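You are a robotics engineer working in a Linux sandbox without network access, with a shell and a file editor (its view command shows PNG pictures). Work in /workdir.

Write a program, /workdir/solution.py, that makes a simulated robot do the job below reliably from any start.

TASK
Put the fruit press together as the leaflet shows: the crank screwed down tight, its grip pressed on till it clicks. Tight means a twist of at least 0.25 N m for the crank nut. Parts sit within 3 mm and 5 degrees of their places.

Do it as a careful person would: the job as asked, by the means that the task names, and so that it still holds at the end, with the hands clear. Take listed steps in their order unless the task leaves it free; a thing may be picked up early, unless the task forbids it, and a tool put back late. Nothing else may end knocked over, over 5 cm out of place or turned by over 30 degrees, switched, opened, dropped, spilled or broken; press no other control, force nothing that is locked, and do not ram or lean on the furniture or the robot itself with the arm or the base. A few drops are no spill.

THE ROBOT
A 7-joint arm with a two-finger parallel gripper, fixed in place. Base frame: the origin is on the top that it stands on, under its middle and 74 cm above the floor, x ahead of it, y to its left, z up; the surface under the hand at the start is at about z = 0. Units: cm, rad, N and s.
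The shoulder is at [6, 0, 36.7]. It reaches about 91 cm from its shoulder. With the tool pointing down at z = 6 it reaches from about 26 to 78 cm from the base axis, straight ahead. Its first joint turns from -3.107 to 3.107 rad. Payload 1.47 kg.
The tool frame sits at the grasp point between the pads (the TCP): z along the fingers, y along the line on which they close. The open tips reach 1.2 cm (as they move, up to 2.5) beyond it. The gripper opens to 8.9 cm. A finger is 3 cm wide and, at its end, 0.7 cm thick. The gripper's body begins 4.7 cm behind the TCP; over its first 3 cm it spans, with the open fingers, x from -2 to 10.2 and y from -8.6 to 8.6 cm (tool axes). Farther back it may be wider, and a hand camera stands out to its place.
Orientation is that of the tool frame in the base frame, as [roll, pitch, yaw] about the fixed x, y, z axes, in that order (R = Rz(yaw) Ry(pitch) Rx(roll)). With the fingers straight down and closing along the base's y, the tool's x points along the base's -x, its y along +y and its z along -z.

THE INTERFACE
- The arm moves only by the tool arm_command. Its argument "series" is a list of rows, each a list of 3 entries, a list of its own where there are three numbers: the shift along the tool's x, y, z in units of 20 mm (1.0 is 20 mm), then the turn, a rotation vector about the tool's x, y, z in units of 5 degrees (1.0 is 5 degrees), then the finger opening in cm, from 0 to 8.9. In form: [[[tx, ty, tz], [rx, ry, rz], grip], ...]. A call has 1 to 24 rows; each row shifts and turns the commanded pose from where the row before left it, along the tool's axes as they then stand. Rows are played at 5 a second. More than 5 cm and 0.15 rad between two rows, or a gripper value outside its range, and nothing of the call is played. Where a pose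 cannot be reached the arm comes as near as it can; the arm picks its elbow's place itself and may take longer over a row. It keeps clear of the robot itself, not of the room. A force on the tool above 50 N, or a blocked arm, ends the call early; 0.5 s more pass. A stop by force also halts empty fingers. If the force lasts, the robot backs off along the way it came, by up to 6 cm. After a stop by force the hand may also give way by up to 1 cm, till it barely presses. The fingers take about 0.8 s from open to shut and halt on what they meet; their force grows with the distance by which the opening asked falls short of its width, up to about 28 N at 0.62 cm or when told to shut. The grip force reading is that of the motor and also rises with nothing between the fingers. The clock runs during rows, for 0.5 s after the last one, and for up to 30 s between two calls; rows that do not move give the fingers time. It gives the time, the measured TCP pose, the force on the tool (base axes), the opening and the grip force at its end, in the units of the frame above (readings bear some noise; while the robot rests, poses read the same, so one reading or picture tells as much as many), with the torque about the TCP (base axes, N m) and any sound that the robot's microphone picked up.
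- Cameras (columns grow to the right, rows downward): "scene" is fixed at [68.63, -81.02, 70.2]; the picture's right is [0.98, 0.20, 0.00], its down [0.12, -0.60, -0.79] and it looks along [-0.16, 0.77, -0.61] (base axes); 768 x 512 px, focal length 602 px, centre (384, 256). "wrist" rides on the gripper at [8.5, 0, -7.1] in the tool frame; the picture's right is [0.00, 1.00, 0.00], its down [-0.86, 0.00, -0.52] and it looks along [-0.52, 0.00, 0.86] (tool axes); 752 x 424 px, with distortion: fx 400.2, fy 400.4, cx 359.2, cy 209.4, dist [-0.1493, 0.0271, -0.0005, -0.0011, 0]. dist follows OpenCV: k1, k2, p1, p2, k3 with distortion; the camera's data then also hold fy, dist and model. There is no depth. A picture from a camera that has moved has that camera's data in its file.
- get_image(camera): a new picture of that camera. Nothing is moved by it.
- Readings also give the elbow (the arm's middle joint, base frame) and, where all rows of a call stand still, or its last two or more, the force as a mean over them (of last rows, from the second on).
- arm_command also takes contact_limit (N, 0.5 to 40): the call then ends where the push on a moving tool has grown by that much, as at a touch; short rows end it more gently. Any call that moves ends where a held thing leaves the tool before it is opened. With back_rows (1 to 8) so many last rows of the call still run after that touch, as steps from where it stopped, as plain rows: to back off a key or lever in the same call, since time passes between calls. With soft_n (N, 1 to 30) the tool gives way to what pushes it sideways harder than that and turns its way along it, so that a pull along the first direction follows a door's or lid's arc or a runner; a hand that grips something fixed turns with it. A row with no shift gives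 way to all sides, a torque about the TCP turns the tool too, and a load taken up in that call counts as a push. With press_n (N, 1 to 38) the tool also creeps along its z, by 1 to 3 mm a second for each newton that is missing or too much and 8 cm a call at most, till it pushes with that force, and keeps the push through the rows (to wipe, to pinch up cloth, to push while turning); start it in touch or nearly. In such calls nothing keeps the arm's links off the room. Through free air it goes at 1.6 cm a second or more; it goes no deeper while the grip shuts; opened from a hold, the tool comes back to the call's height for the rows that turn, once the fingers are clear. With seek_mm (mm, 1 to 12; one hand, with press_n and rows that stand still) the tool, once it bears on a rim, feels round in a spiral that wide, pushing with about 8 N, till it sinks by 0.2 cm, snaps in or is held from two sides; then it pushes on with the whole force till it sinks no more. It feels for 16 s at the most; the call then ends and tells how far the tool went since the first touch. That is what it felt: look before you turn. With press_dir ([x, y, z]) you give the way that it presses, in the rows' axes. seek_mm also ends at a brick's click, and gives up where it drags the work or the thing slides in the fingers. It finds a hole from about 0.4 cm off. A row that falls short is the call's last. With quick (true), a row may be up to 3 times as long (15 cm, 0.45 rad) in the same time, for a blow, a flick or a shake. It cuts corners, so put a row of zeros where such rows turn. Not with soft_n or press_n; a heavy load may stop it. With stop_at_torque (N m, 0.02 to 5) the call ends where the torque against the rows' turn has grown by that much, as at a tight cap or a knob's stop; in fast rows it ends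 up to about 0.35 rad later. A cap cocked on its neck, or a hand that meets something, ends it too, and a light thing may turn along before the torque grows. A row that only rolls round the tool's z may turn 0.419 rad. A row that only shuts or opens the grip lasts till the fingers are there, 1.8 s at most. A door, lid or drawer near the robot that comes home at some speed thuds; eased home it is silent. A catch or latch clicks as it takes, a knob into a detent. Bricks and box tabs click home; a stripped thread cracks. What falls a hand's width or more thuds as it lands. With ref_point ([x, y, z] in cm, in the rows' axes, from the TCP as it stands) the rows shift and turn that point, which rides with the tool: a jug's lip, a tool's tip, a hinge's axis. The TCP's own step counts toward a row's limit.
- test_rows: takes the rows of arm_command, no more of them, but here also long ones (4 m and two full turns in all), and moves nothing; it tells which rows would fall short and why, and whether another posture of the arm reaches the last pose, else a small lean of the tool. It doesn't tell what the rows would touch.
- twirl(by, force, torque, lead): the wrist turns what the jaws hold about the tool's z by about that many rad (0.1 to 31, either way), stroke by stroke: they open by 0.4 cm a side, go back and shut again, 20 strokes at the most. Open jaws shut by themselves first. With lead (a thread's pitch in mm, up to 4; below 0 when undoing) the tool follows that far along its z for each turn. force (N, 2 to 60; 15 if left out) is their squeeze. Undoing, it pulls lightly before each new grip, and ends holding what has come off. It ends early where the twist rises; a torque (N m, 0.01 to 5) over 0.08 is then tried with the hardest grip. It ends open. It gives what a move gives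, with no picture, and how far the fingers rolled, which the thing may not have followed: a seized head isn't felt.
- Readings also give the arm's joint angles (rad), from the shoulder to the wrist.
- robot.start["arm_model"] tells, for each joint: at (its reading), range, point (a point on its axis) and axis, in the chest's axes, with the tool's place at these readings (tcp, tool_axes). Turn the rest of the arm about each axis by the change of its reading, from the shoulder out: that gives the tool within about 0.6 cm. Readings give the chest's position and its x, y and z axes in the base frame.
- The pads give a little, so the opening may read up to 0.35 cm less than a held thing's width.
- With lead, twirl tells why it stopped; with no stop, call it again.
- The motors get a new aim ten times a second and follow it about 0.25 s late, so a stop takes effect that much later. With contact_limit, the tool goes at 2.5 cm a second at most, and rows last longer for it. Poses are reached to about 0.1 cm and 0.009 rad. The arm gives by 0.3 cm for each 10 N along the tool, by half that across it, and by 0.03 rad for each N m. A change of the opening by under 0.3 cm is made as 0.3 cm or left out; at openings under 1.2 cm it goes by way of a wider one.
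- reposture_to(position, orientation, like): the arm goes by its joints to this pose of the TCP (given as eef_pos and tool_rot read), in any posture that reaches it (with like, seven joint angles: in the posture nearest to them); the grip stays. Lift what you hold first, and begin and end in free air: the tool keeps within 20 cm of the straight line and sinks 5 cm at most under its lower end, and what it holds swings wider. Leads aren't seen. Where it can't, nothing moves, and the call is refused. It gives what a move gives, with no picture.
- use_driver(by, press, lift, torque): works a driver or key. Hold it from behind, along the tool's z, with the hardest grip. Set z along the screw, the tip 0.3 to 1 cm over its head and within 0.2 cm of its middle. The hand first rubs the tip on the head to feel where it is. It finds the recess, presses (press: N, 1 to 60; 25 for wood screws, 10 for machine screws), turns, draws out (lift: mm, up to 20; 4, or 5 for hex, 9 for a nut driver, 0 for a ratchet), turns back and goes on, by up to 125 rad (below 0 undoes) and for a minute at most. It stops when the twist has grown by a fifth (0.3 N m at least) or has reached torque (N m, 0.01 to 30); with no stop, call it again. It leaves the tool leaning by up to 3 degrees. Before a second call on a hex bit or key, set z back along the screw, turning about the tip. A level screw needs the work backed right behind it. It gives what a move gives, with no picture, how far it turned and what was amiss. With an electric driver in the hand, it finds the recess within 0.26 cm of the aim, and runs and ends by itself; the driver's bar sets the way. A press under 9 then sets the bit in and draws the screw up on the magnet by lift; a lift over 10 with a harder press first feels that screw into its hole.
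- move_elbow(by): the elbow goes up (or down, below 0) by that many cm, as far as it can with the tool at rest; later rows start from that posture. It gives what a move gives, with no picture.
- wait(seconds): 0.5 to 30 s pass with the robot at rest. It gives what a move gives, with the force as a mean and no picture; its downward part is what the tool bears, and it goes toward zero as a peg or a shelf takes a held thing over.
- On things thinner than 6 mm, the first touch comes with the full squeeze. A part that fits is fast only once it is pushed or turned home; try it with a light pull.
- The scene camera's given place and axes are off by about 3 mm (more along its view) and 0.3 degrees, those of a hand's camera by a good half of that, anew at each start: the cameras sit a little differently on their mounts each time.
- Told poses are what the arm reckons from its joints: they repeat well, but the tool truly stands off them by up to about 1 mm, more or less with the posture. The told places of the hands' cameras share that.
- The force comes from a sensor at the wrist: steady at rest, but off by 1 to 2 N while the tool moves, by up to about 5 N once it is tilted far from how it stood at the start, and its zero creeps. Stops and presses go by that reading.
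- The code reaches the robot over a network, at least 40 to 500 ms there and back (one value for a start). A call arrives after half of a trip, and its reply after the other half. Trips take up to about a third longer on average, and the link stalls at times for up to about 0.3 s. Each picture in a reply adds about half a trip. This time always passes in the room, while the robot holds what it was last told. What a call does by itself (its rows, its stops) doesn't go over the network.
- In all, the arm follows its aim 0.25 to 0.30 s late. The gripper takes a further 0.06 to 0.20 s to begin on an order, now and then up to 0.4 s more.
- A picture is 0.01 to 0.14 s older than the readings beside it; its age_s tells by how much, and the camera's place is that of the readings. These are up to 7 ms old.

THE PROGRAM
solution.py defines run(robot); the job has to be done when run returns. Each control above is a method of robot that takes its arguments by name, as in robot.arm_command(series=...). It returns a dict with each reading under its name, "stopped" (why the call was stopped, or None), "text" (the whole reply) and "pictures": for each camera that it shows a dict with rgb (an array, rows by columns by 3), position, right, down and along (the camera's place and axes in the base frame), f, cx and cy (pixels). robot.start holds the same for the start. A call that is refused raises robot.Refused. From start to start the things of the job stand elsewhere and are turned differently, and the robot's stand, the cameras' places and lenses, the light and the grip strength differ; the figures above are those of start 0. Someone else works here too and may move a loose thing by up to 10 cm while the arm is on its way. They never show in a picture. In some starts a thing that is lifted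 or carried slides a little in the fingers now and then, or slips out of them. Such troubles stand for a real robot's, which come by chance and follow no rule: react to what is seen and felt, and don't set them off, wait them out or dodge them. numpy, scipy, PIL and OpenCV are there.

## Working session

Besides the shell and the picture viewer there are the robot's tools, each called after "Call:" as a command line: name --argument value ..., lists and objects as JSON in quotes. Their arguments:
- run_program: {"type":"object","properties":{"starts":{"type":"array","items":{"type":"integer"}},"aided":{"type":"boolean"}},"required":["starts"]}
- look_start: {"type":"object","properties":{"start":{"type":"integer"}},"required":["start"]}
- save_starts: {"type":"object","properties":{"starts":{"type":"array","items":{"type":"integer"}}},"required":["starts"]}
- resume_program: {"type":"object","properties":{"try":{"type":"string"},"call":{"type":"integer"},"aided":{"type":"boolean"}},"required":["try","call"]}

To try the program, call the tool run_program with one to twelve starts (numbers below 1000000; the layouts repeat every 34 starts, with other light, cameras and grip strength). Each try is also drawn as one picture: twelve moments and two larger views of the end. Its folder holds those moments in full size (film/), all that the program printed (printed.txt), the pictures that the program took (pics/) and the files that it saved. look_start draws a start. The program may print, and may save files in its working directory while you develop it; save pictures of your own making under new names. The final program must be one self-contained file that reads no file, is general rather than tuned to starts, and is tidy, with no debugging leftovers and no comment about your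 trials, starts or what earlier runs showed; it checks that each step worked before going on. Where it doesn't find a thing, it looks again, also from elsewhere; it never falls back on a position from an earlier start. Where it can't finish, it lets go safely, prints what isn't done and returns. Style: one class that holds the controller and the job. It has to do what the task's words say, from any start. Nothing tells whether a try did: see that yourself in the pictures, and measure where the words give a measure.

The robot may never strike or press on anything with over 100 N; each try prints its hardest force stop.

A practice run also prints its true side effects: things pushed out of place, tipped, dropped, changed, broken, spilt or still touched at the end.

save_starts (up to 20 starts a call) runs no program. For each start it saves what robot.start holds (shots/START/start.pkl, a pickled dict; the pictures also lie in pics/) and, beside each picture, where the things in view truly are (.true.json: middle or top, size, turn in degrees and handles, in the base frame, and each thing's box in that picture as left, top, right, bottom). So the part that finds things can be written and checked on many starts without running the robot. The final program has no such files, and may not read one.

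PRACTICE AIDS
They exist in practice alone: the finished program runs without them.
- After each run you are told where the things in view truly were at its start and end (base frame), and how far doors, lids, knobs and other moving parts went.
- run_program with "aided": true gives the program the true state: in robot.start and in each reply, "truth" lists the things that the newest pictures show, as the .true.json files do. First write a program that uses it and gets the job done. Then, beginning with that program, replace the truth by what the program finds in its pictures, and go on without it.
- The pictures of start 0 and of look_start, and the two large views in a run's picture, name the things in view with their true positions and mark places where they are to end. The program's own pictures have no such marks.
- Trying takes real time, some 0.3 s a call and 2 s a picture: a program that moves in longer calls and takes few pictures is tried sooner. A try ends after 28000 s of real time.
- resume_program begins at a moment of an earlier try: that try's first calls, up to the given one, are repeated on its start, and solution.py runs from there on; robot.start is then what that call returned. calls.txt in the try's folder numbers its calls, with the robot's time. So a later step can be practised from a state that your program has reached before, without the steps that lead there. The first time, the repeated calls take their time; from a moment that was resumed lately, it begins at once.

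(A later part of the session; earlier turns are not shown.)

```bash
cd /workdir && cat src/33_fixtures.py src/35_parts.py src/40_vision.py
```

```text
# ---------------------------------------------------------------------------------------- the workplace
# The board's frame has its origin on the table under the spindle, x along the board and y away from the spout.

BOARD_TOP, RACK_TOP, PAN_FLOOR, SLOT_TOP, SPINDLE_TOP = 1.4, 3.18, 4.8, 6.42, 20.8
RING_SEAT, SPACER_SEAT, WASHER_SEAT, NUT_SEAT = 13.92, 16.0, 19.0, 19.8
SLOT_RADIUS = 5.48
RACK_ROWS = (4.0, 13.48)


def slot_lines(length, width, height):
    """The edges of a band with eight slots."""
    centres = [turned(k * np.pi / 4) @ pose((0, SLOT_RADIUS, height)) for k in range(8)]
    return sum((rectangle(centre, length, width) for centre in centres), circle(4.54, height, sides=48))


RACK_BOXES = [((-38.58, -15.18), (y - 1.48, y + 1.48), (BOARD_TOP, RACK_TOP)) for y in RACK_ROWS]
RACK_SLOTS = pose(grid(-26.88 + 6.17 * (np.arange(4) - 1.5), RACK_ROWS, [RACK_TOP]))
PAN_SLOTS = turned((np.arange(8) - 2) * np.pi / 4) @ pose((0, SLOT_RADIUS, SLOT_TOP))
REST_BOX = ((23.88, 25.1), (9.0, 12.0), (BOARD_TOP, 2.85))
BOARD_BOX = ((-42, 42), (-13.5, 18.5), (0, BOARD_TOP))
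BOARD = shape([grid(*sides) for sides in [BOARD_BOX, REST_BOX] + RACK_BOXES], gap=0.6)
PAN = shape([lathe([(0.6, 5), (0.6, SPINDLE_TOP - 0.35), (0.5, SPINDLE_TOP)])],
            slot_lines(2.48, 1.08, SLOT_TOP) + circle(6.87, SLOT_TOP, sides=48)
            + circle(9.15, SLOT_TOP + 0.16, sides=96) + circle(9.75, SLOT_TOP + 0.16, sides=96), gap=0.37)
PAN_SOLIDS = [solid(lathe([(8.5, 2.8), (9.7, 4.0), (9.7, SLOT_TOP - 0.05)], 24)), solid(lathe([(0.6, 5), (0.6, 20.7)], 12))]
BOARD_BULK = [block(*BOARD_BOX)] + [block(*(np.array(sides) + np.outer((0.12, 0.12, 0), (-1, 1))))
                                    for sides in [REST_BOX] + RACK_BOXES]
PAN_BULK = [drum(9.8, (BOARD_TOP, 6.65), 9.1), drum(6.87, (BOARD_TOP, SLOT_TOP), 4.54), drum(9.8, (BOARD_TOP, PAN_FLOOR)),
            drum(0.6, (4, SPINDLE_TOP)), block((-0.8, 0.8), (-12.6, -9), (BOARD_TOP, 5))]
SURROUNDINGS = [block((-150, 150), (39, 60), (0, 28)), block((-150, -62), (12, 60), (0, 75)),
                block((62, 150), (12, 60), (0, 75)), block((-150, -84), (-150, 60), (0, 120))]

# The leaflet's frame has its origin in the middle of its lower edge; it leans back on a prop.
LEAFLET_LEAN = 26.2 * DEG
LEAFLET_SHEET = turned(-LEAFLET_LEAN, 0)
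LEAFLET = shape([], rectangle(LEAFLET_SHEET @ pose((0, 0, 14.75), spin(np.pi / 2, 0)), 42, 29.5, -LEAFLET_SHEET[:3, 1]), 0.8)
LEAFLET_SOLIDS = [solid(np.vstack([grid((-21, 21), (0, 19), [0]), grid((-21, 21), [13], [26.4])]))]
LEAFLET_BULK = (placed([block((-21.3, 21.3), (-0.2, 1), (0, 29.8))], LEAFLET_SHEET)
                + [block((-21.3, 21.3), (3, 20), (0, 6)), block((-21.3, 21.3), (7, 20), (0, 14)),
                   block((-21.3, 21.3), (11, 20), (0, 22))])
STAND_SOLIDS = [solid(grid((-15, 13.4), (-13.4, 22), (7, 10))), solid(lathe([(6, 10), (6, 42)], 12, (*SHOULDER[:2], 0)))]


# ------------------------------------------------------------------------------------------------- parts
# A stave has its origin in its middle, x along its width and z along its length. The other parts have theirs in
# the middle of the face that goes down on the press, with z up; the nut's x points to its pin.


def euler_grid(yaws, pitches, rolls):
    """Rotations about z, then the new x, then the new z, for all combinations of angles in degrees."""
    yaw, pitch, roll = (grid(yaws, pitches, rolls) * DEG).T
    return spin(yaw, 2) @ spin(pitch, 0) @ spin(roll, 2)


def axis_grid(tilts, rolls=(0,)):
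    """Rotations that tilt a round part by the given angles, in all directions."""
    rings = [euler_grid(np.arange(0, 360, 360 / max(1, round(24 * np.sin(tilt * DEG)))), [tilt], rolls) for tilt in tilts]
    return np.concatenate(rings)


PAD_CORNER, PAD_TIP, PAD_MIDDLE = (1.5, 0), (0, 0), (0, 1.5)


def pinch(point, pad, down, along, tilt, width, cost):
    """Two grasps, half a turn apart. The fingers point down, the hand leans along by the tilt (degrees), and
    the point lies between the pads at the given place on them (sideways, back from the tip)."""
    cosine, sine = np.cos(tilt * DEG), np.sin(tilt * DEG)
    approach, sideways = down * cosine - along * sine, down * sine + along * cosine
    place = point - pad[0] * sideways + (pad[1] - tip_reach(width)) * approach
    return [(pose(place, np.column_stack([x, np.cross(approach, x), approach])), width, cost) for x in (sideways, -sideways)]


def stave_grasps():
    """By the edges from over a face, by the faces from over an end, and by the faces from over an edge."""
    out = []
    for tilt, depth, at in grid((0, 15, 30, 40, 50), (1.1, 0.38, 0.12), (3.1, 1.6, 0, -1.5)):
        cost = np.interp(depth, (0.12, 0.38, 1.1), (1.5, 0.3, 0)) + 0.1 * (3 - at) + max(tilt - 30, 0) / 30
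        out += pinch(depth * Y + at * Z, PAD_CORNER, Y, Z, tilt, 3.3, cost)
    for tilt in (15, 30, 40, 50):
        out += pinch(0.38 * Y + 4.05 * Z, PAD_CORNER, Y, Z, tilt, 2.4, 2.5 + max(tilt - 30, 0) / 30)
    for side, tilt, depth in grid((1, -1), (0, 12, 20, 28, 36, 45, 55), (2.7, 2.0)):
        out += pinch((5.25 - depth) * Z, PAD_TIP, -Z, side * X, tilt, 1.0, tilt / 60 + (2.7 - depth))
    for tilt, depth, at in grid((0, 30, 45), (1.4, 0.6), (3.5, 1.5)):
        out += pinch(depth * X + at * Z, PAD_CORNER, X, Z, tilt, 1.0, 2.4 - depth)
    return out


def ring_grasps():
    """By the band. On the press the hand has to lean, so that its links pass the spindle."""
    out = []
    for angle, side, tilt, height in grid((0, np.pi / 8), (1, -1), (0, 14, 18), (0.12, 0.35)):
        along, sine = side * heading(angle + np.pi / 2), np.sin(tilt * DEG)
        out += pinch(5.58 * heading(angle) - 0.85 * sine * along + (height + 1.5 * sine) * Z, PAD_TIP, -Z, along, tilt,
                     2.58, tilt / 8 + 4 * height)
    return out


def ring_pieces():
    sector = np.vstack([radius * heading([-0.27, 0, 0.27]) + z * Z for radius in (4.8, 6.8) for z in (0.03, 1.17)])
    return [solid(corners) for corners in apply(around(12), sector)]


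def round_grasps(width, upright, on_side=()):
    """Grasps across a round part: (height, place on the pad, tilt, cost) for one that stands, with tilts over
    90 degrees for one that is upside down, and (height, depth, tilt, cost) for one that lies."""
    out = []
    for height, pad, tilt, cost in upright:
        down, tilt = (-Z, tilt) if tilt < 90 else (Z, 180 - tilt)
        beyond = min(1.5, 0.2 / np.tan(max(tilt, 1) * DEG)) if pad == PAD_CORNER else 0
        out += pinch(height * Z + beyond * X, pad, down, X, tilt, width, cost)
    for height, depth, tilt, cost in on_side:
        out += pinch(height * Z - depth * X, PAD_CORNER, -X, Z if tilt >= 0 else -Z, abs(tilt), width, cost)
    return out


def endwise_grasps(length, depth):
    """Grasps by the ends of a round part that lies; they serve to take it out of a corner."""
    return sum((pinch(length / 2 * Z - depth * X + min(1.5, 0.1 / np.tan(max(tilt, 1) * DEG)) * side * Y, PAD_CORNER, -X,
                      side * Y, tilt, length, 2 + tilt / 40) for side, tilt in grid((1, -1), (0, 15, 30, 45))), [])


def lying(height, tilt):
    """The frame of a round part that lies on its side, with its x upward."""
    return pose(height * Z, spin(tilt * DEG, 0) @ spin(np.pi / 2, 2))


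def nut_grasps():
    """By the bar from either side, and by the hub from either end."""
    out = []
    for a, b, tilt, depth in grid((1, -1), (1, -1), (0, 12, 24, 36), (0.9, 0.5)):
        slant = (depth - 1.5 * np.sin(tilt * DEG)) * np.tan(tilt * DEG)
        out += pinch(np.array([3.62 - b * slant, a * (depth - 0.9 * np.sin(tilt * DEG)), 1.905]), PAD_TIP, a * Y, b * X, tilt,
                     1.05, tilt / 30 + 2 * (0.9 - depth))
    for b, tilt in grid((1, -1), (0, 20, 40)):
        out += pinch((0.2 + 1.5 * np.sin(tilt * DEG)) * Z, PAD_TIP, -Z, b * X, tilt, 3.0, tilt / 30)
        out += pinch((2.3 - 1.5 * np.sin(tilt * DEG)) * Z, PAD_TIP, Z, b * X, tilt, 3.0, tilt / 30)
    return out


def around(count):
    return turned(np.arange(count) * 2 * np.pi / count)


def either_way_up(height):
    return np.concatenate([around(24), around(24) @ pose(height * Z, spin(np.pi, 0))])


def describe(colour, model, bulk, rests, grasps, likenesses, stances, count=1, screens=None):
    """A kind of part: its shape for pictures, its bulk for clearances, the ways it may lie, its grasps, the turns
    that leave it as it is, and the ways to set it down for a new grasp."""
    low, high = model.points.min(0), model.points.max(0)
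    inside = grid(*[spaced(a, b, 0.2) for a, b in zip(low, high)])
    depth = -distances(inside, bulk)
    core = inside[depth > min(0.38, 0.7 * depth.max())]
    core = np.vstack([core[norm(core - core.mean(0)).argmin()], core[spread_out(core, 19)]])
    grasps = [(frame, width, cost) for frame, width, cost in grasps
              if clearance(np.vstack([body_balls(width), finger_balls(width + 0.8)]), frame, bulk) > 0.1]
    frames, widths, costs = map(np.array, zip(*grasps))
    return Record(colour=colour, shape=model, bulk=bulk, rests=rests, grasps=frames, widths=widths, costs=costs,
                  likenesses=likenesses, stances=stances, count=count, screens=screens or model.solids, core=core,
                  middle=(low + high) / 2, skin=model.points[spread_out(model.points, 90)], reach=norm(high - low) / 2)


TENON, STAVE_BODY = 1.5, 7.5
PIN, PIN_TOP, GRIP_HEIGHT, PITCH = np.array([6.15, 0, 0]), 4.48, 4.2, 0.175
CRANK_BAR = ((-3.35, 7.12), (-0.63, 0.63), (1.38, 2.43))
GRIP_SEAT = pose(PIN + CRANK_BAR[2][1] * Z)
UPRIGHT = pose()
PARTS = {
    "ring": describe(
        "red", shape([lathe([(6.87, 0), (6.87, 1.2)], 64)], slot_lines(2.56, 1.16, 1.2), 0.37),
        [drum(6.87, (0, 1.2), 4.54)], axis_grid((0, 8, 16, 26), (0, 15, 30)), ring_grasps(), around(8), [UPRIGHT],
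        screens=ring_pieces()),
    "plunger": describe(
        "oak", shape([lathe([(4.35, 0), (4.35, 1.2)], 48), lathe([(1.6, 1.1), (1.6, 11.2)])], circle(0.68, 11.2), 0.37),
        [drum(4.35, (0, 1.2)), drum(1.6, (0, 11.2))], axis_grid((0, 10, 20, 60, 75, 90, 105, 180)),
        round_grasps(3.2, [(h, PAD_MIDDLE, t, t / 90 + h - 9.3) for h in (9.3, 10.2) for t in (0, 20, 35, 50, 65)],
                     [(9.3, 1.4, t, 1.5) for t in (20, 45)]), around(24), [UPRIGHT]),
    "spacer": describe(
        "brown", shape([bevelled_disc(2.38, 3, 0.1)], circle(0.68, 3) + circle(0.68, 0, -Z)),
        [drum(2.4, (0, 3))], axis_grid((0, 15, 30, 90)),
        round_grasps(4.8, [(h, PAD_CORNER, t, t / 60 + h / 2) for h in (0.4, 1.3) for t in (0, 15, 30, 45, 55)],
                     [(1.5, 1.7, t, 0.5) for t in (25, 45)]) + endwise_grasps(3.0, 1.5),
        either_way_up(3), [UPRIGHT, lying(2.38, 90)]),
    "nut": describe(
        "iron", shape([lathe([(1.5, 0), (1.5, 2.52)]), bevelled_box(CRANK_BAR, 0.14), lathe([(0.36, 2.3), (0.36, PIN_TOP)], 24, PIN)],
                      circle(0.62, 2.52) + circle(0.62, 0, -Z), 0.25),
        [drum(1.5, (0, 2.52)), block(*CRANK_BAR), drum(0.36, (2.4, PIN_TOP), centre=PIN[:2])],
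        np.concatenate([euler_grid(range(0, 360, 10), [90], (-20, -6, 8, 172, 186, 200)),
                        euler_grid(range(0, 360, 10), (0, 45, 135, 180), (0, 180))]),
        nut_grasps(), around(1), [pose(1.48 * Z, spin(side * np.pi / 2, 0) @ spin(-side * 0.1, 2)) for side in (1, -1)]),
    "washer": describe(
        "brass", shape([bevelled_disc(1.7, 0.8, 0.07)], circle(0.73, 0.8) + circle(0.73, 0, -Z), 0.2),
        [drum(1.7, (0, 0.8), 0.68)], axis_grid((0, 20, 40, 65, 90)),
        round_grasps(3.4, [(h, PAD_CORNER, t, t / 30 + 3 * h) for h in (0.12, 0.3) for t in (0, 10, 20, 32, 45)],
                     [(0.4, 1.2, t, 0.5) for t in (25, 45)]), either_way_up(0.8), [UPRIGHT]),
    "grip": describe(
        "brown", shape([lathe([(0.89, 0), (0.89, 2.23)]), lathe([(0.89, 2.13), (1.3, 2.7), (1.28, 3.8), (1.05, 4.12), (0.75, GRIP_HEIGHT)])],
                       circle(0.4, 0, -Z), 0.2),
        [drum(0.89, (0, 2.7)), drum(1.3, (2.4, GRIP_HEIGHT))], axis_grid((0, 55, 81, 105, 180)),
        round_grasps(2.6, [(2.2, PAD_CORNER, t, 0.0) for t in (0, 15)] + [(4.0, PAD_CORNER, t, 0.5) for t in (120, 135, 150)],
                     [(3.25, 1.05, t, 0.3 + abs(t - 50) / 40) for t in (-20, 0, 20, 35, 50, 62)])
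        + endwise_grasps(GRIP_HEIGHT, 0.5), around(24), [UPRIGHT, lying(0.88, 81.5)]),
    "stave": describe(
        "oak", shape([grid((-1.65, 1.65), (-0.5, 0.5), (-3.75, 3.75)),
                      np.vstack([grid((-1.2, 1.2), (-0.5, 0.5), (-4.85, 4.85)), grid((-1, 1), (-0.3, 0.3), (-5.25, 5.25))])]),
        [block((-1.65, 1.65), (-0.5, 0.5), (-3.75, 3.75)), block((-1.2, 1.2), (-0.5, 0.5), (-5.25, 5.25))],
        np.concatenate([euler_grid(range(0, 180, 10), (66, 78, 90, 102, 114), (-25, 0, 25)),
                        euler_grid(range(0, 180, 10), [90], (-55, 55, 90)), euler_grid(range(0, 180, 15), [0], [0]),
                        euler_grid(range(0, 360, 15), (25, 48), [0])]),
        stave_grasps(), np.array([UPRIGHT] + [turned(np.pi, axis) for axis in range(3)]),
        [pose(0.5 * Z, spin(np.pi / 2, 0))], 8),
}


def stave_seats(slots):
    """The frames of a stave that stands in any of the slots."""
    return (slots[:, None] @ pose(STAVE_BODY / 2 * Z) @ PARTS["stave"].likenesses).reshape(-1, 4, 4)


# ------------------------------------------------------------------------------------------------ pictures

TONES = np.array([[1 / 3, 1.4, 0], [1 / 3, -1.4, 1.4], [1 / 3, 0, -1.4]], np.float32)


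def project(view, points):
    """Pixels and depths of points in a picture."""
    local = (points - view.frame[:3, 3]) @ view.frame[:3, :3]
    depth = local[..., 2]
    near = np.maximum(depth, 0.5)
    x, y = np.clip(local[..., 0] / near, -3, 3), np.clip(local[..., 1] / near, -3, 3)
    k1, k2, p1, p2, k3 = view.dist
    r2 = x * x + y * y
    radial = 1 + r2 * (k1 + r2 * (k2 + r2 * k3))
    u = x * radial + 2 * p1 * x * y + p2 * (r2 + 2 * x * x)
    v = y * radial + p1 * (r2 + 2 * y * y) + 2 * p2 * x * y
    return np.stack([u * view.focal[0] + view.centre[0], v * view.focal[1] + view.centre[1]], -1), depth


def in_picture(view, pixels, depth, border=3):
    height, width = view.rgb.shape[:2]
    u, v = pixels[..., 0], pixels[..., 1]
    return (depth > 1) & (u > border) & (v > border) & (u < width - 1 - border) & (v < height - 1 - border)


def sample(image, pixels):
    """Bilinear values of an image at an array of pixels of any shape."""
    flat = pixels.reshape(-1, 2).astype(np.float32)
    count = len(flat)
    flat = np.concatenate([flat, np.zeros((-count % 1024 or 1024, 2), np.float32)]).reshape(-1, 1024, 2)
    values = cv2.remap(image, flat, None, cv2.INTER_LINEAR, borderMode=cv2.BORDER_REPLICATE)
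    return values.reshape((-1,) + image.shape[2:])[:count].reshape(pixels.shape[:-1] + image.shape[2:])


def make_view(picture):
    """A picture with its camera. White is the colour of the board, screens are solids that hide things."""
    rot = Rotation.from_matrix(np.array([picture["right"], picture["down"], picture["along"]]).T).as_matrix()
    rgb = np.asarray(picture["rgb"])
    light = cv2.GaussianBlur(rgb.astype(np.float32) / 255, (0, 0), 0.7)
    bright = light[light.min(2) > np.percentile(light.min(2), 80)]
    grain = np.median(norm((light[::4, 2:] - light[::4, :-2]) @ TONES)) / 2
    return Record(rgb=rgb, light=light, grain=grain, frame=pose(picture["position"], rot), white=np.median(bright, 0),
                  focal=np.array([picture["f"], picture.get("fy", picture["f"])]),
                  centre=np.array([picture["cx"], picture["cy"]]) - 0.5,
                  dist=np.asarray(picture.get("dist", np.zeros(5)), float), maps={}, screens=[])


def colour_mask(view, colour):
    """For each pixel, from 0 to 1, how well it matches a material."""
    if colour not in view.maps:
        logs = np.log(cv2.GaussianBlur(view.light, (0, 0), 0.8) / view.white + np.float32(0.015))
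        red, yellow, level = logs[..., 0] - logs[..., 1], logs[..., 1] - logs[..., 2], logs.max(2)
        terms = {"red": lambda: [ramp(red, 0.2, 0.32), ramp(red - 2 * yellow, 0.1, 0.3)],
                 "oak": lambda: [ramp(yellow, 0.2, 0.27), ramp(red - 0.4 * yellow, -0.03, 0.03), ramp(red - yellow, 0.1, 0.02)],
                 "brass": lambda: [ramp(yellow, 0.2, 0.32), ramp(red - 0.45 * yellow, 0.03, -0.03)],
                 "brown": lambda: [ramp(red, 0.14, 0.2), ramp(red - yellow, 0, 0.05), ramp(red - 2.5 * yellow, 0.22, 0.1),
                                   ramp(level, -0.2, -0.35)],
                 "iron": lambda: [ramp(level, -0.5, -0.75), ramp(red + yellow, 0.16, 0.08)]}
        view.maps[colour] = np.minimum.reduce(terms[colour]()).astype(np.float32)
    return view.maps[colour]


def look_up(view, image, points, outside=np.nan):
    """The values of an image where points of the room show in it."""
    pixels, depth = project(view, points)
    return np.where(in_picture(view, pixels, depth), sample(image, pixels), outside)


def hidden(points, eye, solids, frame):
    """Which points the solids, standing at frame, hide from the eye."""
    back = inverse(frame)
    points, eye = apply(back, points), apply(back, eye[None])[0]
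    rays = eye - points
    reach = norm(rays)
    rays = rays / reach[:, None]
    out = np.zeros(len(points), bool)
    for body in solids:
        offset = body.centre - points
        along = np.clip((offset * rays).sum(1), 0, reach)
        near = np.flatnonzero(~out & (norm(offset - rays * along[:, None]) < body.radius))
        if len(near):
            gaps = points[near] @ body.planes[:, :3].T + body.planes[:, 3] + 0.015
            rates = rays[near] @ body.planes[:, :3].T
            meets = -gaps / np.where(np.abs(rates) < 1e-9, 1e-9, rates)
            enter = np.where(rates <= -1e-9, meets, 0).max(1)
            leave = np.where(rates > -1e-9, meets, np.inf).min(1)
            out[near] = np.maximum(enter, 0) < np.minimum(leave, reach[near])
    return out


def visible_edges(model, frame, view, screens=()):
    """The edge points of a shape that a picture should show, with their pixels and normals."""
    eye = view.frame[:3, 3]
    sight = unit(apply(inverse(frame), eye[None]) - model.points)
    f1, f2 = (sight * model.n1).sum(1), (sight * model.n2).sum(1)
    contour = (f1 > 0) != (f2 > 0)
    index = np.flatnonzero(contour | (model.crease & (np.minimum(f1, f2) > 0.2)))
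    points = apply(frame, model.points[index])
    pixels, depth = project(view, points)
    shown = ~hidden(points, eye, model.solids, frame)
    whole = model.length[index][shown].sum()
    shown &= in_picture(view, pixels, depth)
    for solids, place in list(view.screens) + list(screens):
        if shown.any():
            shown[shown] = ~hidden(points[shown], eye, solids, place)
    index, points, pixels, depth = index[shown], points[shown], pixels[shown], depth[shown]
    along = project(view, points + 0.02 * model.tangents[index] @ frame[:3, :3].T)[0] - pixels
    normals = unit(along[:, ::-1] * [1, -1])
    outward = project(view, points + 0.02 * (model.n1 + model.n2)[index] @ frame[:3, :3].T)[0] - pixels
    normals *= np.where((normals * outward).sum(1) < 0, -1, 1)[:, None]
    return Record(index=index, points=points, pixels=pixels, normals=normals, contour=contour[index], depth=depth,
                  weight=np.minimum(norm(along) * 50 * model.length[index] / 4, 1.0),
                  share=model.length[index].sum() / max(whole, 1e-6))


def find_edges(view, edges, window, mask=None):
    """How far along its normal the picture's nearest clear edge lies from each point, and how clear it is."""
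    steps = np.arange(-np.ceil(window) - 2, np.ceil(window) + 2.1)
    line = edges.pixels[:, None] + steps[:, None] * edges.normals[:, None]
    side = edges.normals[:, None, ::-1] * [1, -1]
    light = sum(sample(view.light, line + k * side) for k in (-1.2, 0, 1.2)) / 3
    slope = norm((light[:, 2:] - light[:, :-2]) @ TONES) / 2
    middle = slope[:, 1:-1]
    peak = (middle >= slope[:, :-2]) & (middle > slope[:, 2:])
    contrast = (middle - view.grain) / (light[:, 2:-2].mean(2) + 0.03)
    clear = ramp(contrast, 0.006, 0.035) * peak
    merit = clear * (0.6 + 0.4 * ramp(contrast, 0, 0.15))
    if mask is not None:
        member = sample(mask, line)
        inner, outer = member[:, :-4], member[:, 4:]
        leaving = 0.3 + 0.3 * inner + 1.2 * np.maximum(inner - outer, 0) - 0.3 * np.maximum(outer - inner, 0)
        merit *= np.where(edges.contour[:, None], leaving, 0.3 + 0.7 * np.maximum(inner, outer))
    best = (merit * np.exp(-(steps[2:-2] / window) ** 2)).argmax(1)
    rows = np.arange(len(best))
    left, top, right = slope[rows, best], slope[rows, best + 1], slope[rows, best + 2]
    fine = np.clip(0.5 * (left - right) / np.minimum(left - 2 * top + right, -1e-9), -0.5, 0.5)
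    return steps[2:-2][best] + fine, clear[rows, best]


def stiffness(shifts, turns, axes=np.eye(3)):
    """A prior's information matrix from its spreads (cm, rad) along and about the given axes."""
    out = np.zeros((6, 6))
    out[:3, :3] = axes @ np.diag(np.broadcast_to(shifts, 3) ** -2.0) @ axes.T
    out[3:, 3:] = axes @ np.diag(np.broadcast_to(turns, 3) ** -2.0) @ axes.T
    return out


def about(information, lever):
    """An information matrix for a point at a lever from a frame's origin, restated for the origin."""
    carry = np.eye(6)
    carry[:3, 3:] = np.cross(np.eye(3), lever).T
    return carry.T @ information @ carry


def fit(model, frame, views, colour=None, windows=(8, 6, 4, 3, 2, 2, 1.5), prior=None, screens=()):
    """Moves a shape onto the edges in the pictures. A prior is a pose with its information matrix."""
    anchor, hold = prior or (frame, stiffness(3.0, 1.0))
    for window in windows:
        rows, offsets, weights = [np.zeros((0, 6))], [np.zeros(0)], [np.zeros(0)]
        for view in views:
            edges = visible_edges(model, frame, view, screens)
            if len(edges.index) < 4:
                continue
            offset, clear = find_edges(view, edges, window, colour and colour_mask(view, colour))
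            moved = project(view, edges.points + 0.01 * np.eye(3)[:, None])[0] - edges.pixels
            gradient = (moved * edges.normals).sum(2).T * 100
            rows.append(np.hstack([gradient, np.cross(edges.points - frame[:3, 3], gradient)]))
            offsets.append(offset)
            weights.append(clear * edges.weight * np.where(edges.contour, 1, 0.6))
        rows, offsets, weights = np.concatenate(rows), np.concatenate(offsets), np.concatenate(weights)
        step, away = np.zeros(6), difference(frame, anchor)
        damping = stiffness(0.1 * window, 0.04 * window)
        for scale in (window, 0.5 * window, 0.35 * window):
            robust = weights / (1 + ((offsets - rows @ step) / scale) ** 2) ** 2 / max(0.3 * window, 0.7) ** 2
            information = rows.T @ (rows * robust[:, None]) + hold
            step = np.linalg.solve(information + damping, rows.T @ (robust * offsets) - hold @ away)
        frame = nudged(frame, step)
    return frame


def support(model, frame, views, colour=None, screens=(), slack=1.5):
    """For each picture, the share of a shape's outline that is in sight, and the share of that which is there."""
    out = []
    for view in views:
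        edges = visible_edges(model, frame, view, screens)
        if len(edges.index) < 4:
            out.append((0.0, 0.0))
            continue
        offset, clear = find_edges(view, edges, 2.0)
        found = np.minimum(2 * clear, 1) * np.clip(2 - np.abs(offset) / slack * 1.5, 0, 1)
        if colour:
            mask = colour_mask(view, colour)
            inner, outer = (sample(mask, edges.pixels + k * edges.normals) for k in (-2.5, 2.5))
            found *= np.clip(2 * np.where(edges.contour, inner, np.maximum(inner, outer)), 0, 1)
        weight = edges.weight * np.where(edges.contour, 1, 0.2)
        out.append((edges.share, (found * weight).sum() / (weight.sum() + 1e-9)))
    return np.array(out).reshape(-1, 2)
```

```bash
cd /workdir && cat src/42_search.py src/44_board.py src/60_motion.py
```

```text
# ------------------------------------------------------------------------------------------------ searching

CELL = 0.4
SURE = 0.65


def edge_map(view, colour):
    """For each of eight directions, how many quarter pixels it is to an edge of that direction next to the colour."""
    key = ("edges", colour)
    if key not in view.maps:
        light = cv2.GaussianBlur(view.light, (0, 0), 0.8)
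        tones = (light @ TONES) / (light.mean(2, keepdims=True) + np.float32(0.15))
        tones[..., 0] = np.log(light.mean(2) + 0.15)
        slopes = np.stack([cv2.Sobel(tones, cv2.CV_32F, *order) / 8 for order in ((1, 0), (0, 1))])
        slopes = np.take_along_axis(slopes, (slopes ** 2).sum(0).argmax(2)[None, ..., None], 3)[..., 0]
        edges = cv2.Canny(*(slopes * 5000).astype(np.int16), 40, 80, L2gradient=True) > 0
        if colour:
            edges &= cv2.dilate(colour_mask(view, colour), np.ones((7, 7))) > 0.5
        sector = np.arctan2(slopes[0], -slopes[1]) * 8 / np.pi
        gaps = (cv2.distanceTransform(np.uint8(~edges | (np.abs((sector - k + 4) % 8 - 4) > 0.9)), cv2.DIST_L2, 3)
                for k in range(8))
        view.maps[key] = np.stack([np.uint8(4 * np.minimum(gap, 63)) for gap in gaps])
    return view.maps[key]


def edge_merit(model, frames, views, colour, tolerance):
    """For each of many frames, the share of a shape's edges that the pictures show within a tolerance."""
    if len(frames) > 2000:
        return np.concatenate([edge_merit(model, half, views, colour, tolerance) for half in np.array_split(frames, 2)])
    index = spread_out(model.points, 72)
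    frames, local = frames.astype(np.float32), model.points[index].astype(np.float32)
    ends = apply(frames, np.vstack([local, local + 0.1 * model.tangents[index]]).astype(np.float32))
    total, whole = 0, 0.3 * len(index) / 4
    for view in views:
        sight = unit(apply(inverse(frames), view.frame[None, :3, 3]) - local)
        f1, f2 = np.einsum("npk,pk->np", sight, model.n1[index]), np.einsum("npk,pk->np", sight, model.n2[index])
        weight = np.where((f1 * f2 < 0) | (~model.crease[index] & (np.abs(f1 + f2) < 0.4)), 1,
                          0.4 * (model.crease[index] & (np.minimum(f1, f2) > 0.2)))
        pixels, depth = project(view, ends)
        pixels, along, depth = pixels[:, :len(index)], pixels[:, len(index):] - pixels[:, :len(index)], depth[:, :len(index)]
        weight = weight * in_picture(view, pixels, depth)
        u, v = (np.clip(np.rint(pixels[..., k]), 0, view.rgb.shape[1 - k] - 1).astype(int) for k in (0, 1))
        sector = np.rint(np.arctan2(along[..., 1], along[..., 0]) * 8 / np.pi).astype(int) % 8
        gaps = edge_map(view, colour)[sector, v, u] / 4 / (1 + tolerance * view.focal[0] / np.maximum(depth, 1))
        total, whole = total + (weight * np.exp(-gaps ** 2)).sum(1), whole + weight.sum(1)
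    return total / whole


def occupancy(views, colour, low, counts, solid_things):
    """For each cell of a box, how surely the pictures agree that something of the colour is in it."""
    points = (low + CELL * grid(*map(np.arange, counts))).astype(np.float32)
    masks = [cv2.dilate(colour_mask(view, colour), np.ones((3, 3))) for view in views]
    members = np.array([np.concatenate([look_up(view, mask, chunk) for chunk in np.array_split(points, 16)])
                        for view, mask in zip(views, masks)])
    some = np.flatnonzero(np.nansum(members, 0) > 1.2)
    members, cells = members[:, some], np.zeros(len(points), np.float32)
    for row, view in zip(members, views):
        for solids, frame in view.screens:
            row[hidden(points[some], view.frame[:3, 3], solids, frame)] = np.nan
    if len(some):
        cells[some] = (np.nansum(members, 0) / (np.isfinite(members).sum(0) + 0.25)) ** 3
        cells[some] *= distances(points[some], solid_things) > -0.1
    return cells.reshape(counts)


def distinct(part, frames, merit, size, count):
    """The best frames, but only one of those that lie within about size of each other."""
    axes = frames[:, :3, 0 if part is PARTS["nut"] else 2]
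    middles = apply(frames, np.array([part.middle, part.core.mean(0)]))
    keys = np.rint(np.hstack([middles.reshape(-1, 6), axes * np.roll(axes, 1, 1) * part.reach, axes ** 2 * part.reach / 2]) / size)
    order = np.argsort(-merit)
    _, first = np.unique(keys[order] @ 97.0 ** np.arange(12) % 1e15 + keys[order] @ np.sqrt(np.arange(2, 14)), return_index=True)
    return frames[order[np.sort(first)][:count]]


def propose(part, views, low, high, solid_things, count, random):
    """Rough frames at which a part may lie within a box: those that fill the colour's space and match its edges."""
    counts = np.ceil((high - low) / CELL).astype(int)
    border = int(2 * part.reach / CELL) + 3
    cells = np.pad(occupancy(views, part.colour, low, counts, solid_things), border)
    origin, strides = low - border * CELL, np.array(cells.strides) // cells.itemsize
    anchors = np.argwhere(cells > 0.3)
    anchors = anchors[random.permutation(len(anchors))[:8000]]
    frames, fills, cells, starts = [], [], cells.ravel(), anchors @ strides
    for rot in part.rests:
        offsets = np.rint((part.core - part.core[0]) @ rot.T / CELL).astype(int) @ strides
        fill = cells[starts[:, None] + offsets].mean(1)
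        good = np.flatnonzero(fill > 0.3)
        frames.append(pose(origin + CELL * anchors[good] - rot @ part.core[0], rot))
        fills.append(fill[good] + random.uniform(0, 0.05, len(good)))
    frames = np.concatenate(frames)
    if not len(frames):
        return frames
    frames = distinct(part, frames, np.concatenate(fills), 1.0, 150 * count)
    for tolerance, size, keep, copies in ((0.4, 1.5, 20, 5), (0.28, 1.5, 8, 8), (0.18, 2.0, 4, 12), (0.12, 2.0, 2, 0)):
        fill = cells[np.clip(np.rint((apply(frames, part.core) - origin) / CELL).astype(int) @ strides, 0, len(cells) - 1)]
        merit = np.sqrt(fill.mean(1)) * edge_merit(part.shape, frames, views, part.colour, tolerance)
        frames = distinct(part, frames, merit, size, keep * count)
        steps = random.normal(0, 0.6 * tolerance, (copies * len(frames), 6)) * ([1] * 3 + [1.5 / part.reach] * 3)
        if copies:
            middles = np.repeat(frames, copies, 0) @ pose(part.middle)
            frames = np.concatenate([frames, nudged(middles, steps) @ pose(-part.middle)])
    return frames


def screens_of(things):
    return [(PARTS[thing.kind].screens, thing.frame) for thing in things]


def new_thing(kind, frame, quality=1.0):
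    return Record(kind=kind, frame=frame, quality=quality, sure=quality > SURE, tries=0)


def among(thing, things):
    return any(other is thing for other in things)


def middle(thing):
    return apply(thing.frame, PARTS[thing.kind].middle[None])[0]


def bulk_of(things):
    return sum((placed(PARTS[thing.kind].bulk, thing.frame) for thing in things), [])


def top_points(thing):
    """Points on top of a thing, first those by which it can best be slid along: low and near its middle."""
    part = PARTS[thing.kind]
    core = apply(thing.frame, part.core)
    columns = np.vstack([core, (core + core[0]) / 2])[:, None] + np.arange(12, -0.1, -0.05)[:, None] * Z
    inside = distances(columns, bulk_of([thing])) < 0
    tops = columns[np.arange(len(columns)), inside.argmax(1)][inside.any(1)]
    return tops[np.argsort(norm((tops - middle(thing))[:, :2]) + 0.5 * tops[:, 2])]


def quality(part, frame, views, screens=()):
    """From 0 to 1, how well the pictures bear out a part at a frame; less if little of it is in sight."""
    share, found = support(part.shape, frame, views, part.colour, screens).T
    return (share * found).sum() / (share.sum() + 0.1)


def overlap(part, frame, obstacles):
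    return (distances(apply(frame, part.core), obstacles) < 0).mean()


def detect(kind, views, low, high, solid_things, others, count, random):
    """Up to count parts of a kind within a box, the surest first. Others are parts that are known to be there."""
    part, found = PARTS[kind], []
    taken = solid_things + bulk_of(others)
    for _ in range(3):
        screens, before = screens_of(others + found), len(found)
        frames = propose(part, views, low, high, taken, 3 + 2 * (count - before), random)
        frames = [fit(part.shape, frame, views, part.colour, (5, 4, 3, 2, 2, 1.5), screens=screens) for frame in frames]
        scored = [(quality(part, frame, views, screens), frame) for frame in frames]
        scored.sort(key=lambda pair: -pair[0])
        for score, frame in scored:
            if score > max(0.5, scored[0][0] - 0.2) and len(found) < count and overlap(part, frame, taken) < 0.12:
                found.append(new_thing(kind, frame, score))
                taken = taken + placed(part.bulk, frame)
        if len(found) in (before, count):
            break
    return found


def find_pan(views):
    """Roughly where the pan's axis meets the table, from its red disc; None if no picture shows it."""
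    disc = np.vstack([lathe([(r, SLOT_TOP)], count) for r, count in ((1.5, 6), (3.5, 12), (6, 12), (8.5, 16))])
    places = grid(np.arange(-60, 90), np.arange(-80, 80), [0])
    reds = np.max([look_up(view, colour_mask(view, "red"), places[:, None] + disc, 0).mean(1) for view in views], 0)
    best = (reds > reds.max() - 0.02) & (norm(places - places[reds.argmax()]) < 4)
    return places[best].mean(0) if reds.max() > 0.8 else None


def paleness(frames, rim, outward, views):
    """For each frame, how much paler the pictures are just inside a rim than just outside it."""
    merit = 0
    for view in views:
        logs = np.log(cv2.GaussianBlur(view.light, (0, 0), 1.5) + 0.02)
        inner, outer = (look_up(view, 2 * logs[..., 1] - logs[..., 0], apply(frames, rim + k * outward)) for k in (-1, 1))
        merit = merit + np.nan_to_num(np.clip(inner - outer, -0.3, 0.3)).mean(1)
    return merit


def best_fit(model, frames, merit, views, screens=()):
    """Fits a level shape from the most promising frames. Gives the best result and how well its edges match."""
    hold = stiffness(np.array([2, 2, 0.1]), np.array([0.005, 0.005, 0.2]))
    fits = [fit(model, frame, views, None, (10, 8, 6, 4, 3, 2), (frame, hold), screens)
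            for frame in frames[np.argsort(-merit)[:5]]]
    found = [support(model, frame, views, None, screens, 3).prod(1).max() for frame in fits]
    return fits[np.argmax(found)], max(found)


def find_board(pan, views):
    """The board's frame. It lies about the pan, with the spout's side toward the robot."""
    guesses = grid((-1.5, 0, 1.5), (-1.5, 0, 1.5), np.arange(0, 360, 1.5) * DEG)
    frames = pose(pan + guesses * [1, 1, 0], spin(guesses[:, 2], 2))
    frames = frames[apply(inverse(frames), SHOULDER[None])[:, 0, 1] < 0]
    sides = [(grid(spaced(-40, 40, 3), [y], [1]), way * Y) for y, way in zip(BOARD_BOX[1], (-1, 1))]
    sides += [(grid([x], spaced(-11, 16, 3), [1]), way * X) for x, way in zip(BOARD_BOX[0], (-1, 1))]
    rim, outward = np.vstack([s for s, _ in sides]), np.vstack([way + 0 * s for s, way in sides])
    return best_fit(BOARD, frames, paleness(frames, rim, 2 * outward, views), views, [(PAN_SOLIDS, pose(pan))])


def find_leaflet(board, views):
    """The leaflet's frame. It stands behind the board."""
    guesses = grid(np.arange(-45, 45.1, 1.5), np.arange(16, 32.1, 1.0), np.arange(-20, 21, 5) * DEG)
    frames = board @ pose(guesses * [1, 1, 0], spin(guesses[:, 2], 2))
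    rim = spread_out(LEAFLET.points, 40)
    outward = np.cross(LEAFLET.tangents[rim], LEAFLET.n1[rim])
    return best_fit(LEAFLET, frames, paleness(frames, LEAFLET.points[rim], outward, views), views)


def fit_pan(board, view):
    """The pan's frame as one close picture shows it, and how well its edges match."""
    steps = grid(spaced(-1.5, 1.5, 0.25), spaced(-1.5, 1.5, 0.25), (-0.4, 0, 0.4), [0], [0], (-0.03, 0, 0.03))
    frames = nudged(board, steps)
    frame = frames[edge_merit(PAN, frames, [view], None, 0.2).argmax()]
    frame = fit(PAN, frame, [view], windows=(5, 4, 3, 2, 2, 1.5))
    return frame, support(PAN, frame, [view])[0, 1]


def calibrate(board, cameras, pans):
    """The board's frame and the error of the camera's mount that make the pan stand still in all pictures."""
    marks = np.vstack([lathe([(7, SLOT_TOP)], 4), [[0, 0, SPINDLE_TOP]]])
    seen = apply(inverse(cameras) @ pans, marks)

    def frames(values):
        return nudged(board, values[:6] * [1, 1, 1, 0, 0, 1]), nudged(np.eye(4), values[6:])

    def misses(values):
        frame, error = frames(values)
        return np.concatenate([(apply(cameras @ error, seen) - apply(frame, marks)).ravel() / 0.1, [frame[2, 3] / 0.03],
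                               values[3:5], values[6:9] / 0.2, values[9:] / 0.003])

    board = pose(board[:3, 3], spin(np.arctan2(board[1, 0], board[0, 0]), 2))
    return frames(least_squares(misses, np.zeros(12), loss="soft_l1", f_scale=1.5).x)


def board_colour(spots, views):
    """The colour of the bare board, from spots on it of which some are covered or shaded."""
    colours = []
    for view in views:
        pixels, depth = project(view, spots)
        colours.append(sample(view.light, pixels)[in_picture(view, pixels, depth)])
    colours = np.concatenate(colours)
    greenness = np.log((colours[:, 1] + 0.02) / (colours[:, 0] + 0.02))
    colours = colours[(greenness > np.percentile(greenness, 40)) & (colours[:, 1] > np.percentile(colours[:, 1], 45))]
    return np.median(colours, 0)


# ------------------------------------------------------------------------------------------------ the job

ABOVE_PARTS = [block((-200, 200), (-200, 200), (-50, 13))]
ABOVE_ALL = [block((-200, 200), (-200, 200), (-50, 24))]
AIR = 2.5
ARM_MARGIN = 1.0
STAND_OFF = 5.0
STARTING_TURN = 0.5
CRANK_OPENING, CRANK_PLAY = 3.6, 0.58
TIGHT = 0.5
DABS = np.vstack([0 * Z, 0.14 * heading(np.arange(6) * np.pi / 3), 0.27 * heading(np.arange(12) * np.pi / 6)])


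class PressBuilder:
    """Moves the arm, looks through the cameras and builds the press."""

    def __init__(self, robot):
        self.robot, self.clicked = robot, False
        self.note(robot.start)
        self.aim, self.opening = self.tool, WIDE_OPEN
        self.mount = inverse(self.tool) @ make_view(robot.start["pictures"]["wrist"]).frame
        self.corrections = {"wrist": np.eye(4), "scene": np.eye(4)}
        self.whites = {}
        self.random = np.random.default_rng(0)
        self.board = self.pan = self.leaflet = self.held = None
        self.room = ABOVE_ALL + STAND
        self.loose, self.built = [], []
        self.last_seen, self.unseen = {}, {}

    # Moving

    def note(self, reply):
        self.tool = pose(reply["eef_pos"], Rotation.from_euler("xyz", reply["tool_rot"]).as_matrix())
        self.joints = np.array(reply["joint angles"], float)
        self.force, self.moment = np.array(reply["wrist_force"], float), np.array(reply["moment"], float)
        self.width, self.stopped, self.reply = reply["gripper_width"], reply.get("stopped") or "", reply["text"]
        self.listen(reply)
        if "left the tool" in self.stopped:
            self.lose_held()

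    def listen(self, reply):
        """Keeps track of whether a push fit has clicked home and not popped off again."""
        heard = " ".join(line for line in reply["text"].splitlines() if line.startswith("heard"))
        self.clicked = (self.clicked or "click" in heard or "snap" in heard) and "pop" not in heard

    def lose_held(self):
        if self.held is not None:
            self.last_seen[self.held.kind] = np.append(self.tool[:2, 3], 2)
        self.held = None

    def play(self, goals, **options):
        """Takes the tool through closely spaced poses. Tells whether it got to the last without a stop."""
        for first in range(0, len(goals), 24):
            rows = []
            for goal in goals[first:first + 24]:
                step, self.aim = inverse(self.aim) @ goal, goal
                rows.append([(step[:3, 3] / 2).tolist(), (to_vector(step[:3, :3]) / DEG / 5).tolist(), float(self.opening)])
            self.note(self.robot.arm_command(series=rows, **options))
            ended = bool(self.stopped) or "out of reach" in self.reply
            if ended or "press_n" in options or norm(self.tool[:3, 3] - self.aim[:3, 3]) > 0.3 + 0.035 * norm(self.force):
                self.aim = self.tool
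            if ended:
                return False
        return True

    def line(self, goal, step=2.0, turn=0.1, **options):
        """Goes straight to a pose; in shorter steps where the folded arm halts by itself."""
        for share in (1, 0.4, 0.2):
            arrived = self.play(between(self.aim, goal, share * step, share * turn), **options)
            if "robot's body" not in self.stopped:
                break
        return arrived

    def shift(self, vector, step=2.0, **options):
        return self.line(shifted(self.aim, vector), step, **options)

    def roll(self, angle, step, **options):
        return self.play(self.aim @ turned(np.linspace(0, angle, int(abs(angle) / step) + 2)[1:]), **options)

    def rest(self, rows=3, **options):
        return self.play([self.aim] * rows, **options)

    def downward(self, force):
        """The options for pressing straight down."""
        return {"press_n": force, "press_dir": (-self.aim[2, :3]).tolist()}

    def fingers(self, opening):
        self.opening = float(np.clip(opening, 0, WIDE_OPEN))
        self.rest(1)

    def obstacles(self, without=None):
        return (self.room + bulk_of(thing for thing in self.built if thing is not without)
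                + swollen(bulk_of(thing for thing in self.loose if thing is not without), 0.12))

    def airspace(self):
        """What a move through free air has to stay away from."""
        press = [] if self.pan is None else placed([drum(6.0, (0, SPINDLE_TOP))], self.pan)
        return self.room + ABOVE_PARTS + press + bulk_of(self.built + self.loose)

    def cloud(self):
        """Balls around the hand and what it holds."""
        if self.held is None:
            return rough_hand_balls(self.opening)
        return np.vstack([rough_hand_balls(self.width), balls(apply(self.held.in_hand, PARTS[self.held.kind].skin), 0.2)])

    def leeway(self, joints, cloud, obstacles):
        """How much room the arm and the hand have in each posture. A held thing is kept over the table."""
        tools = tool_pose(joints)
        gaps = np.minimum(arm_clearance(joints, cloud, obstacles), clearance(cloud, tools, obstacles))
        return gaps if self.held is None else np.minimum(gaps, (inverse(self.board) @ tools)[..., 1, 3] + 28)

    def choose_postures(self, tool, cloud, obstacles, margin):
        """The postures for a tool pose that keep the arm clear, with their costs, the best first."""
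        joints = postures(tool)
        if not len(joints):
            return joints, np.zeros(0)
        gaps = arm_clearance(joints, cloud, obstacles)
        costs = awkwardness(joints) + 0.15 * np.maximum(5 - gaps, 0) + 0.12 * norm(joints - self.joints)
        order = [k for k in np.argsort(costs) if gaps[k] > margin]
        return joints[order], costs[order]

    def find_route(self, goal):
        """Postures between which the joints can move evenly from here to the goal, or None."""
        cloud, obstacles, start = self.cloud(), self.airspace(), self.joints
        slack = np.minimum(self.leeway(np.array([start, goal]), cloud, obstacles) - 0.3, AIR)

        def free(a, b):
            path = np.linspace(a, b, int(np.abs(b - a).max() / 0.07) + 3)
            needed = np.minimum(slack[0] + 2 * norm(path - start), slack[1] + 2 * norm(path - goal))
            return all((self.leeway(path[k::3], cloud, obstacles) > np.minimum(needed[k::3], AIR)).all() for k in range(3))

        def extend(ways, via):
            nearest = sorted(ways[1:], key=lambda way: norm(way[-1] - via))[:2]
            return next((way + [via] for way in ways[:1] + nearest if free(way[-1], via)), None)

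        if free(start, goal):
            return [goal]
        trees = [[start]], [[goal]]
        lifts = [follow(end, shifted(tool_pose(end), 6 * Z)) for end in (start, goal)]
        vias = [lift[-1] for lift in lifts if lift is not None]
        for spread in (0.3, 0.6, 0.9):
            some = start + self.random.uniform(0, 1, (200, 1)) * (goal - start) + self.random.normal(0, spread, (200, 7))
            some = some[(joint_room(some) > 0.15) & (some[:, 3] > 0.4)]
            some = some[self.leeway(some, cloud, obstacles) > AIR + 1.5]
            vias += list(some[np.argsort(norm(some - start) + norm(some - goal))][:30])
        for via in vias:
            ways = [extend(tree, via) for tree in trees]
            if all(ways):
                return ways[0][1:] + ways[1][-2::-1]
            for tree, way in zip(trees, ways):
                tree += [way] if way else []
        return None

    def headroom(self, tool, cloud):
        """How far the tool has to rise from a pose to be in free air."""
        rises = np.arange(0, 36, 1.0)
        gaps = clearance(cloud, shifted(tool + 0 * rises[:, None, None], rises[:, None] * Z), self.airspace())
        return rises[(gaps > min(AIR, gaps.max()) - 0.2).argmax()]

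    def get_clear(self):
        """Takes the hand up into free air. Where something is over it, it steps back or aside first."""
        cloud, hand, obstacles = self.cloud(), hand_balls(self.width), self.obstacles()
        ways = (-self.tool[:3, 2], unit((self.tool[:3, 3] - SHOULDER) * [1, 1, 0]), self.tool[:3, 0], -self.tool[:3, 0])
        steps = [0 * Z] + [length * way for length in (2, 5) for way in ways]
        for _ in range(4):
            if self.board is None or self.headroom(self.aim, cloud) == 0:
                return True
            asides = [shifted(self.aim, step) for step in steps]
            tops = [shifted(aside, self.headroom(aside, cloud) * Z) for aside in asides]
            gaps = np.array([clearance(hand, np.concatenate([np.linspace(self.aim, a, 5), np.linspace(a, top, 24)]),
                                       obstacles, 2.0).min() for a, top in zip(asides, tops)])
            k = (gaps > min(gaps.max() - 0.05, 0.3)).argmax()
            care = {"contact_limit": 12} if gaps[k] < 1.5 else {}
            if not steps.pop(k).any() or self.line(asides[k], 1.0, **care):
                self.line(tops[k], 3.0, **care)
        return self.headroom(self.aim, cloud) == 0

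    def reposture(self, joints, tool):
        """Goes to a nearby posture and its tool pose: by the joints or, if that is refused, by the same way in rows."""
        try:
            self.note(self.robot.reposture_to(position=tool[:3, 3].tolist(), like=joints.tolist(),
                                              orientation=Rotation.from_matrix(tool[:3, :3]).as_euler("xyz").tolist()))
        except self.robot.Refused:
            way = [self.aim, *tool_pose(np.linspace(self.joints, joints, 7)[1:-1]), tool]
            return self.play(sum((between(a, b, 3.0, 0.12) for a, b in zip(way, way[1:])), []))
        self.aim = self.tool if self.stopped else tool
        return not self.stopped

    def travel(self, goal, tool):
        """Goes through free air to a posture and its tool pose. Where the arm strays from the route, it finds a new one."""
        for _ in range(3):
            self.get_clear()
            route = self.find_route(goal)
            if route is None:
                return False
            ends = [self.joints, *route]
            stops = [joints for a, b in zip(ends, route) for joints in np.linspace(a, b, int(np.abs(b - a).max()) + 2)[1:]]
            for joints in stops:
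                arrived = self.reposture(joints, tool if joints is stops[-1] else tool_pose(joints))
                if self.stopped:
                    return False
                if not arrived or np.abs(self.joints - joints).max() > 0.7:
                    break
            if arrived and joints is stops[-1]:
                return True
        return False

    def go(self, tool):
        """Goes to a tool pose in free air, in any good posture."""
        cloud, obstacles = self.cloud(), self.airspace()
        if clearance(cloud, tool, obstacles) < AIR:
            return False
        joints, _ = self.choose_postures(tool, cloud, obstacles, AIR)
        return len(joints) > 0 and self.travel(joints[0], tool)
```

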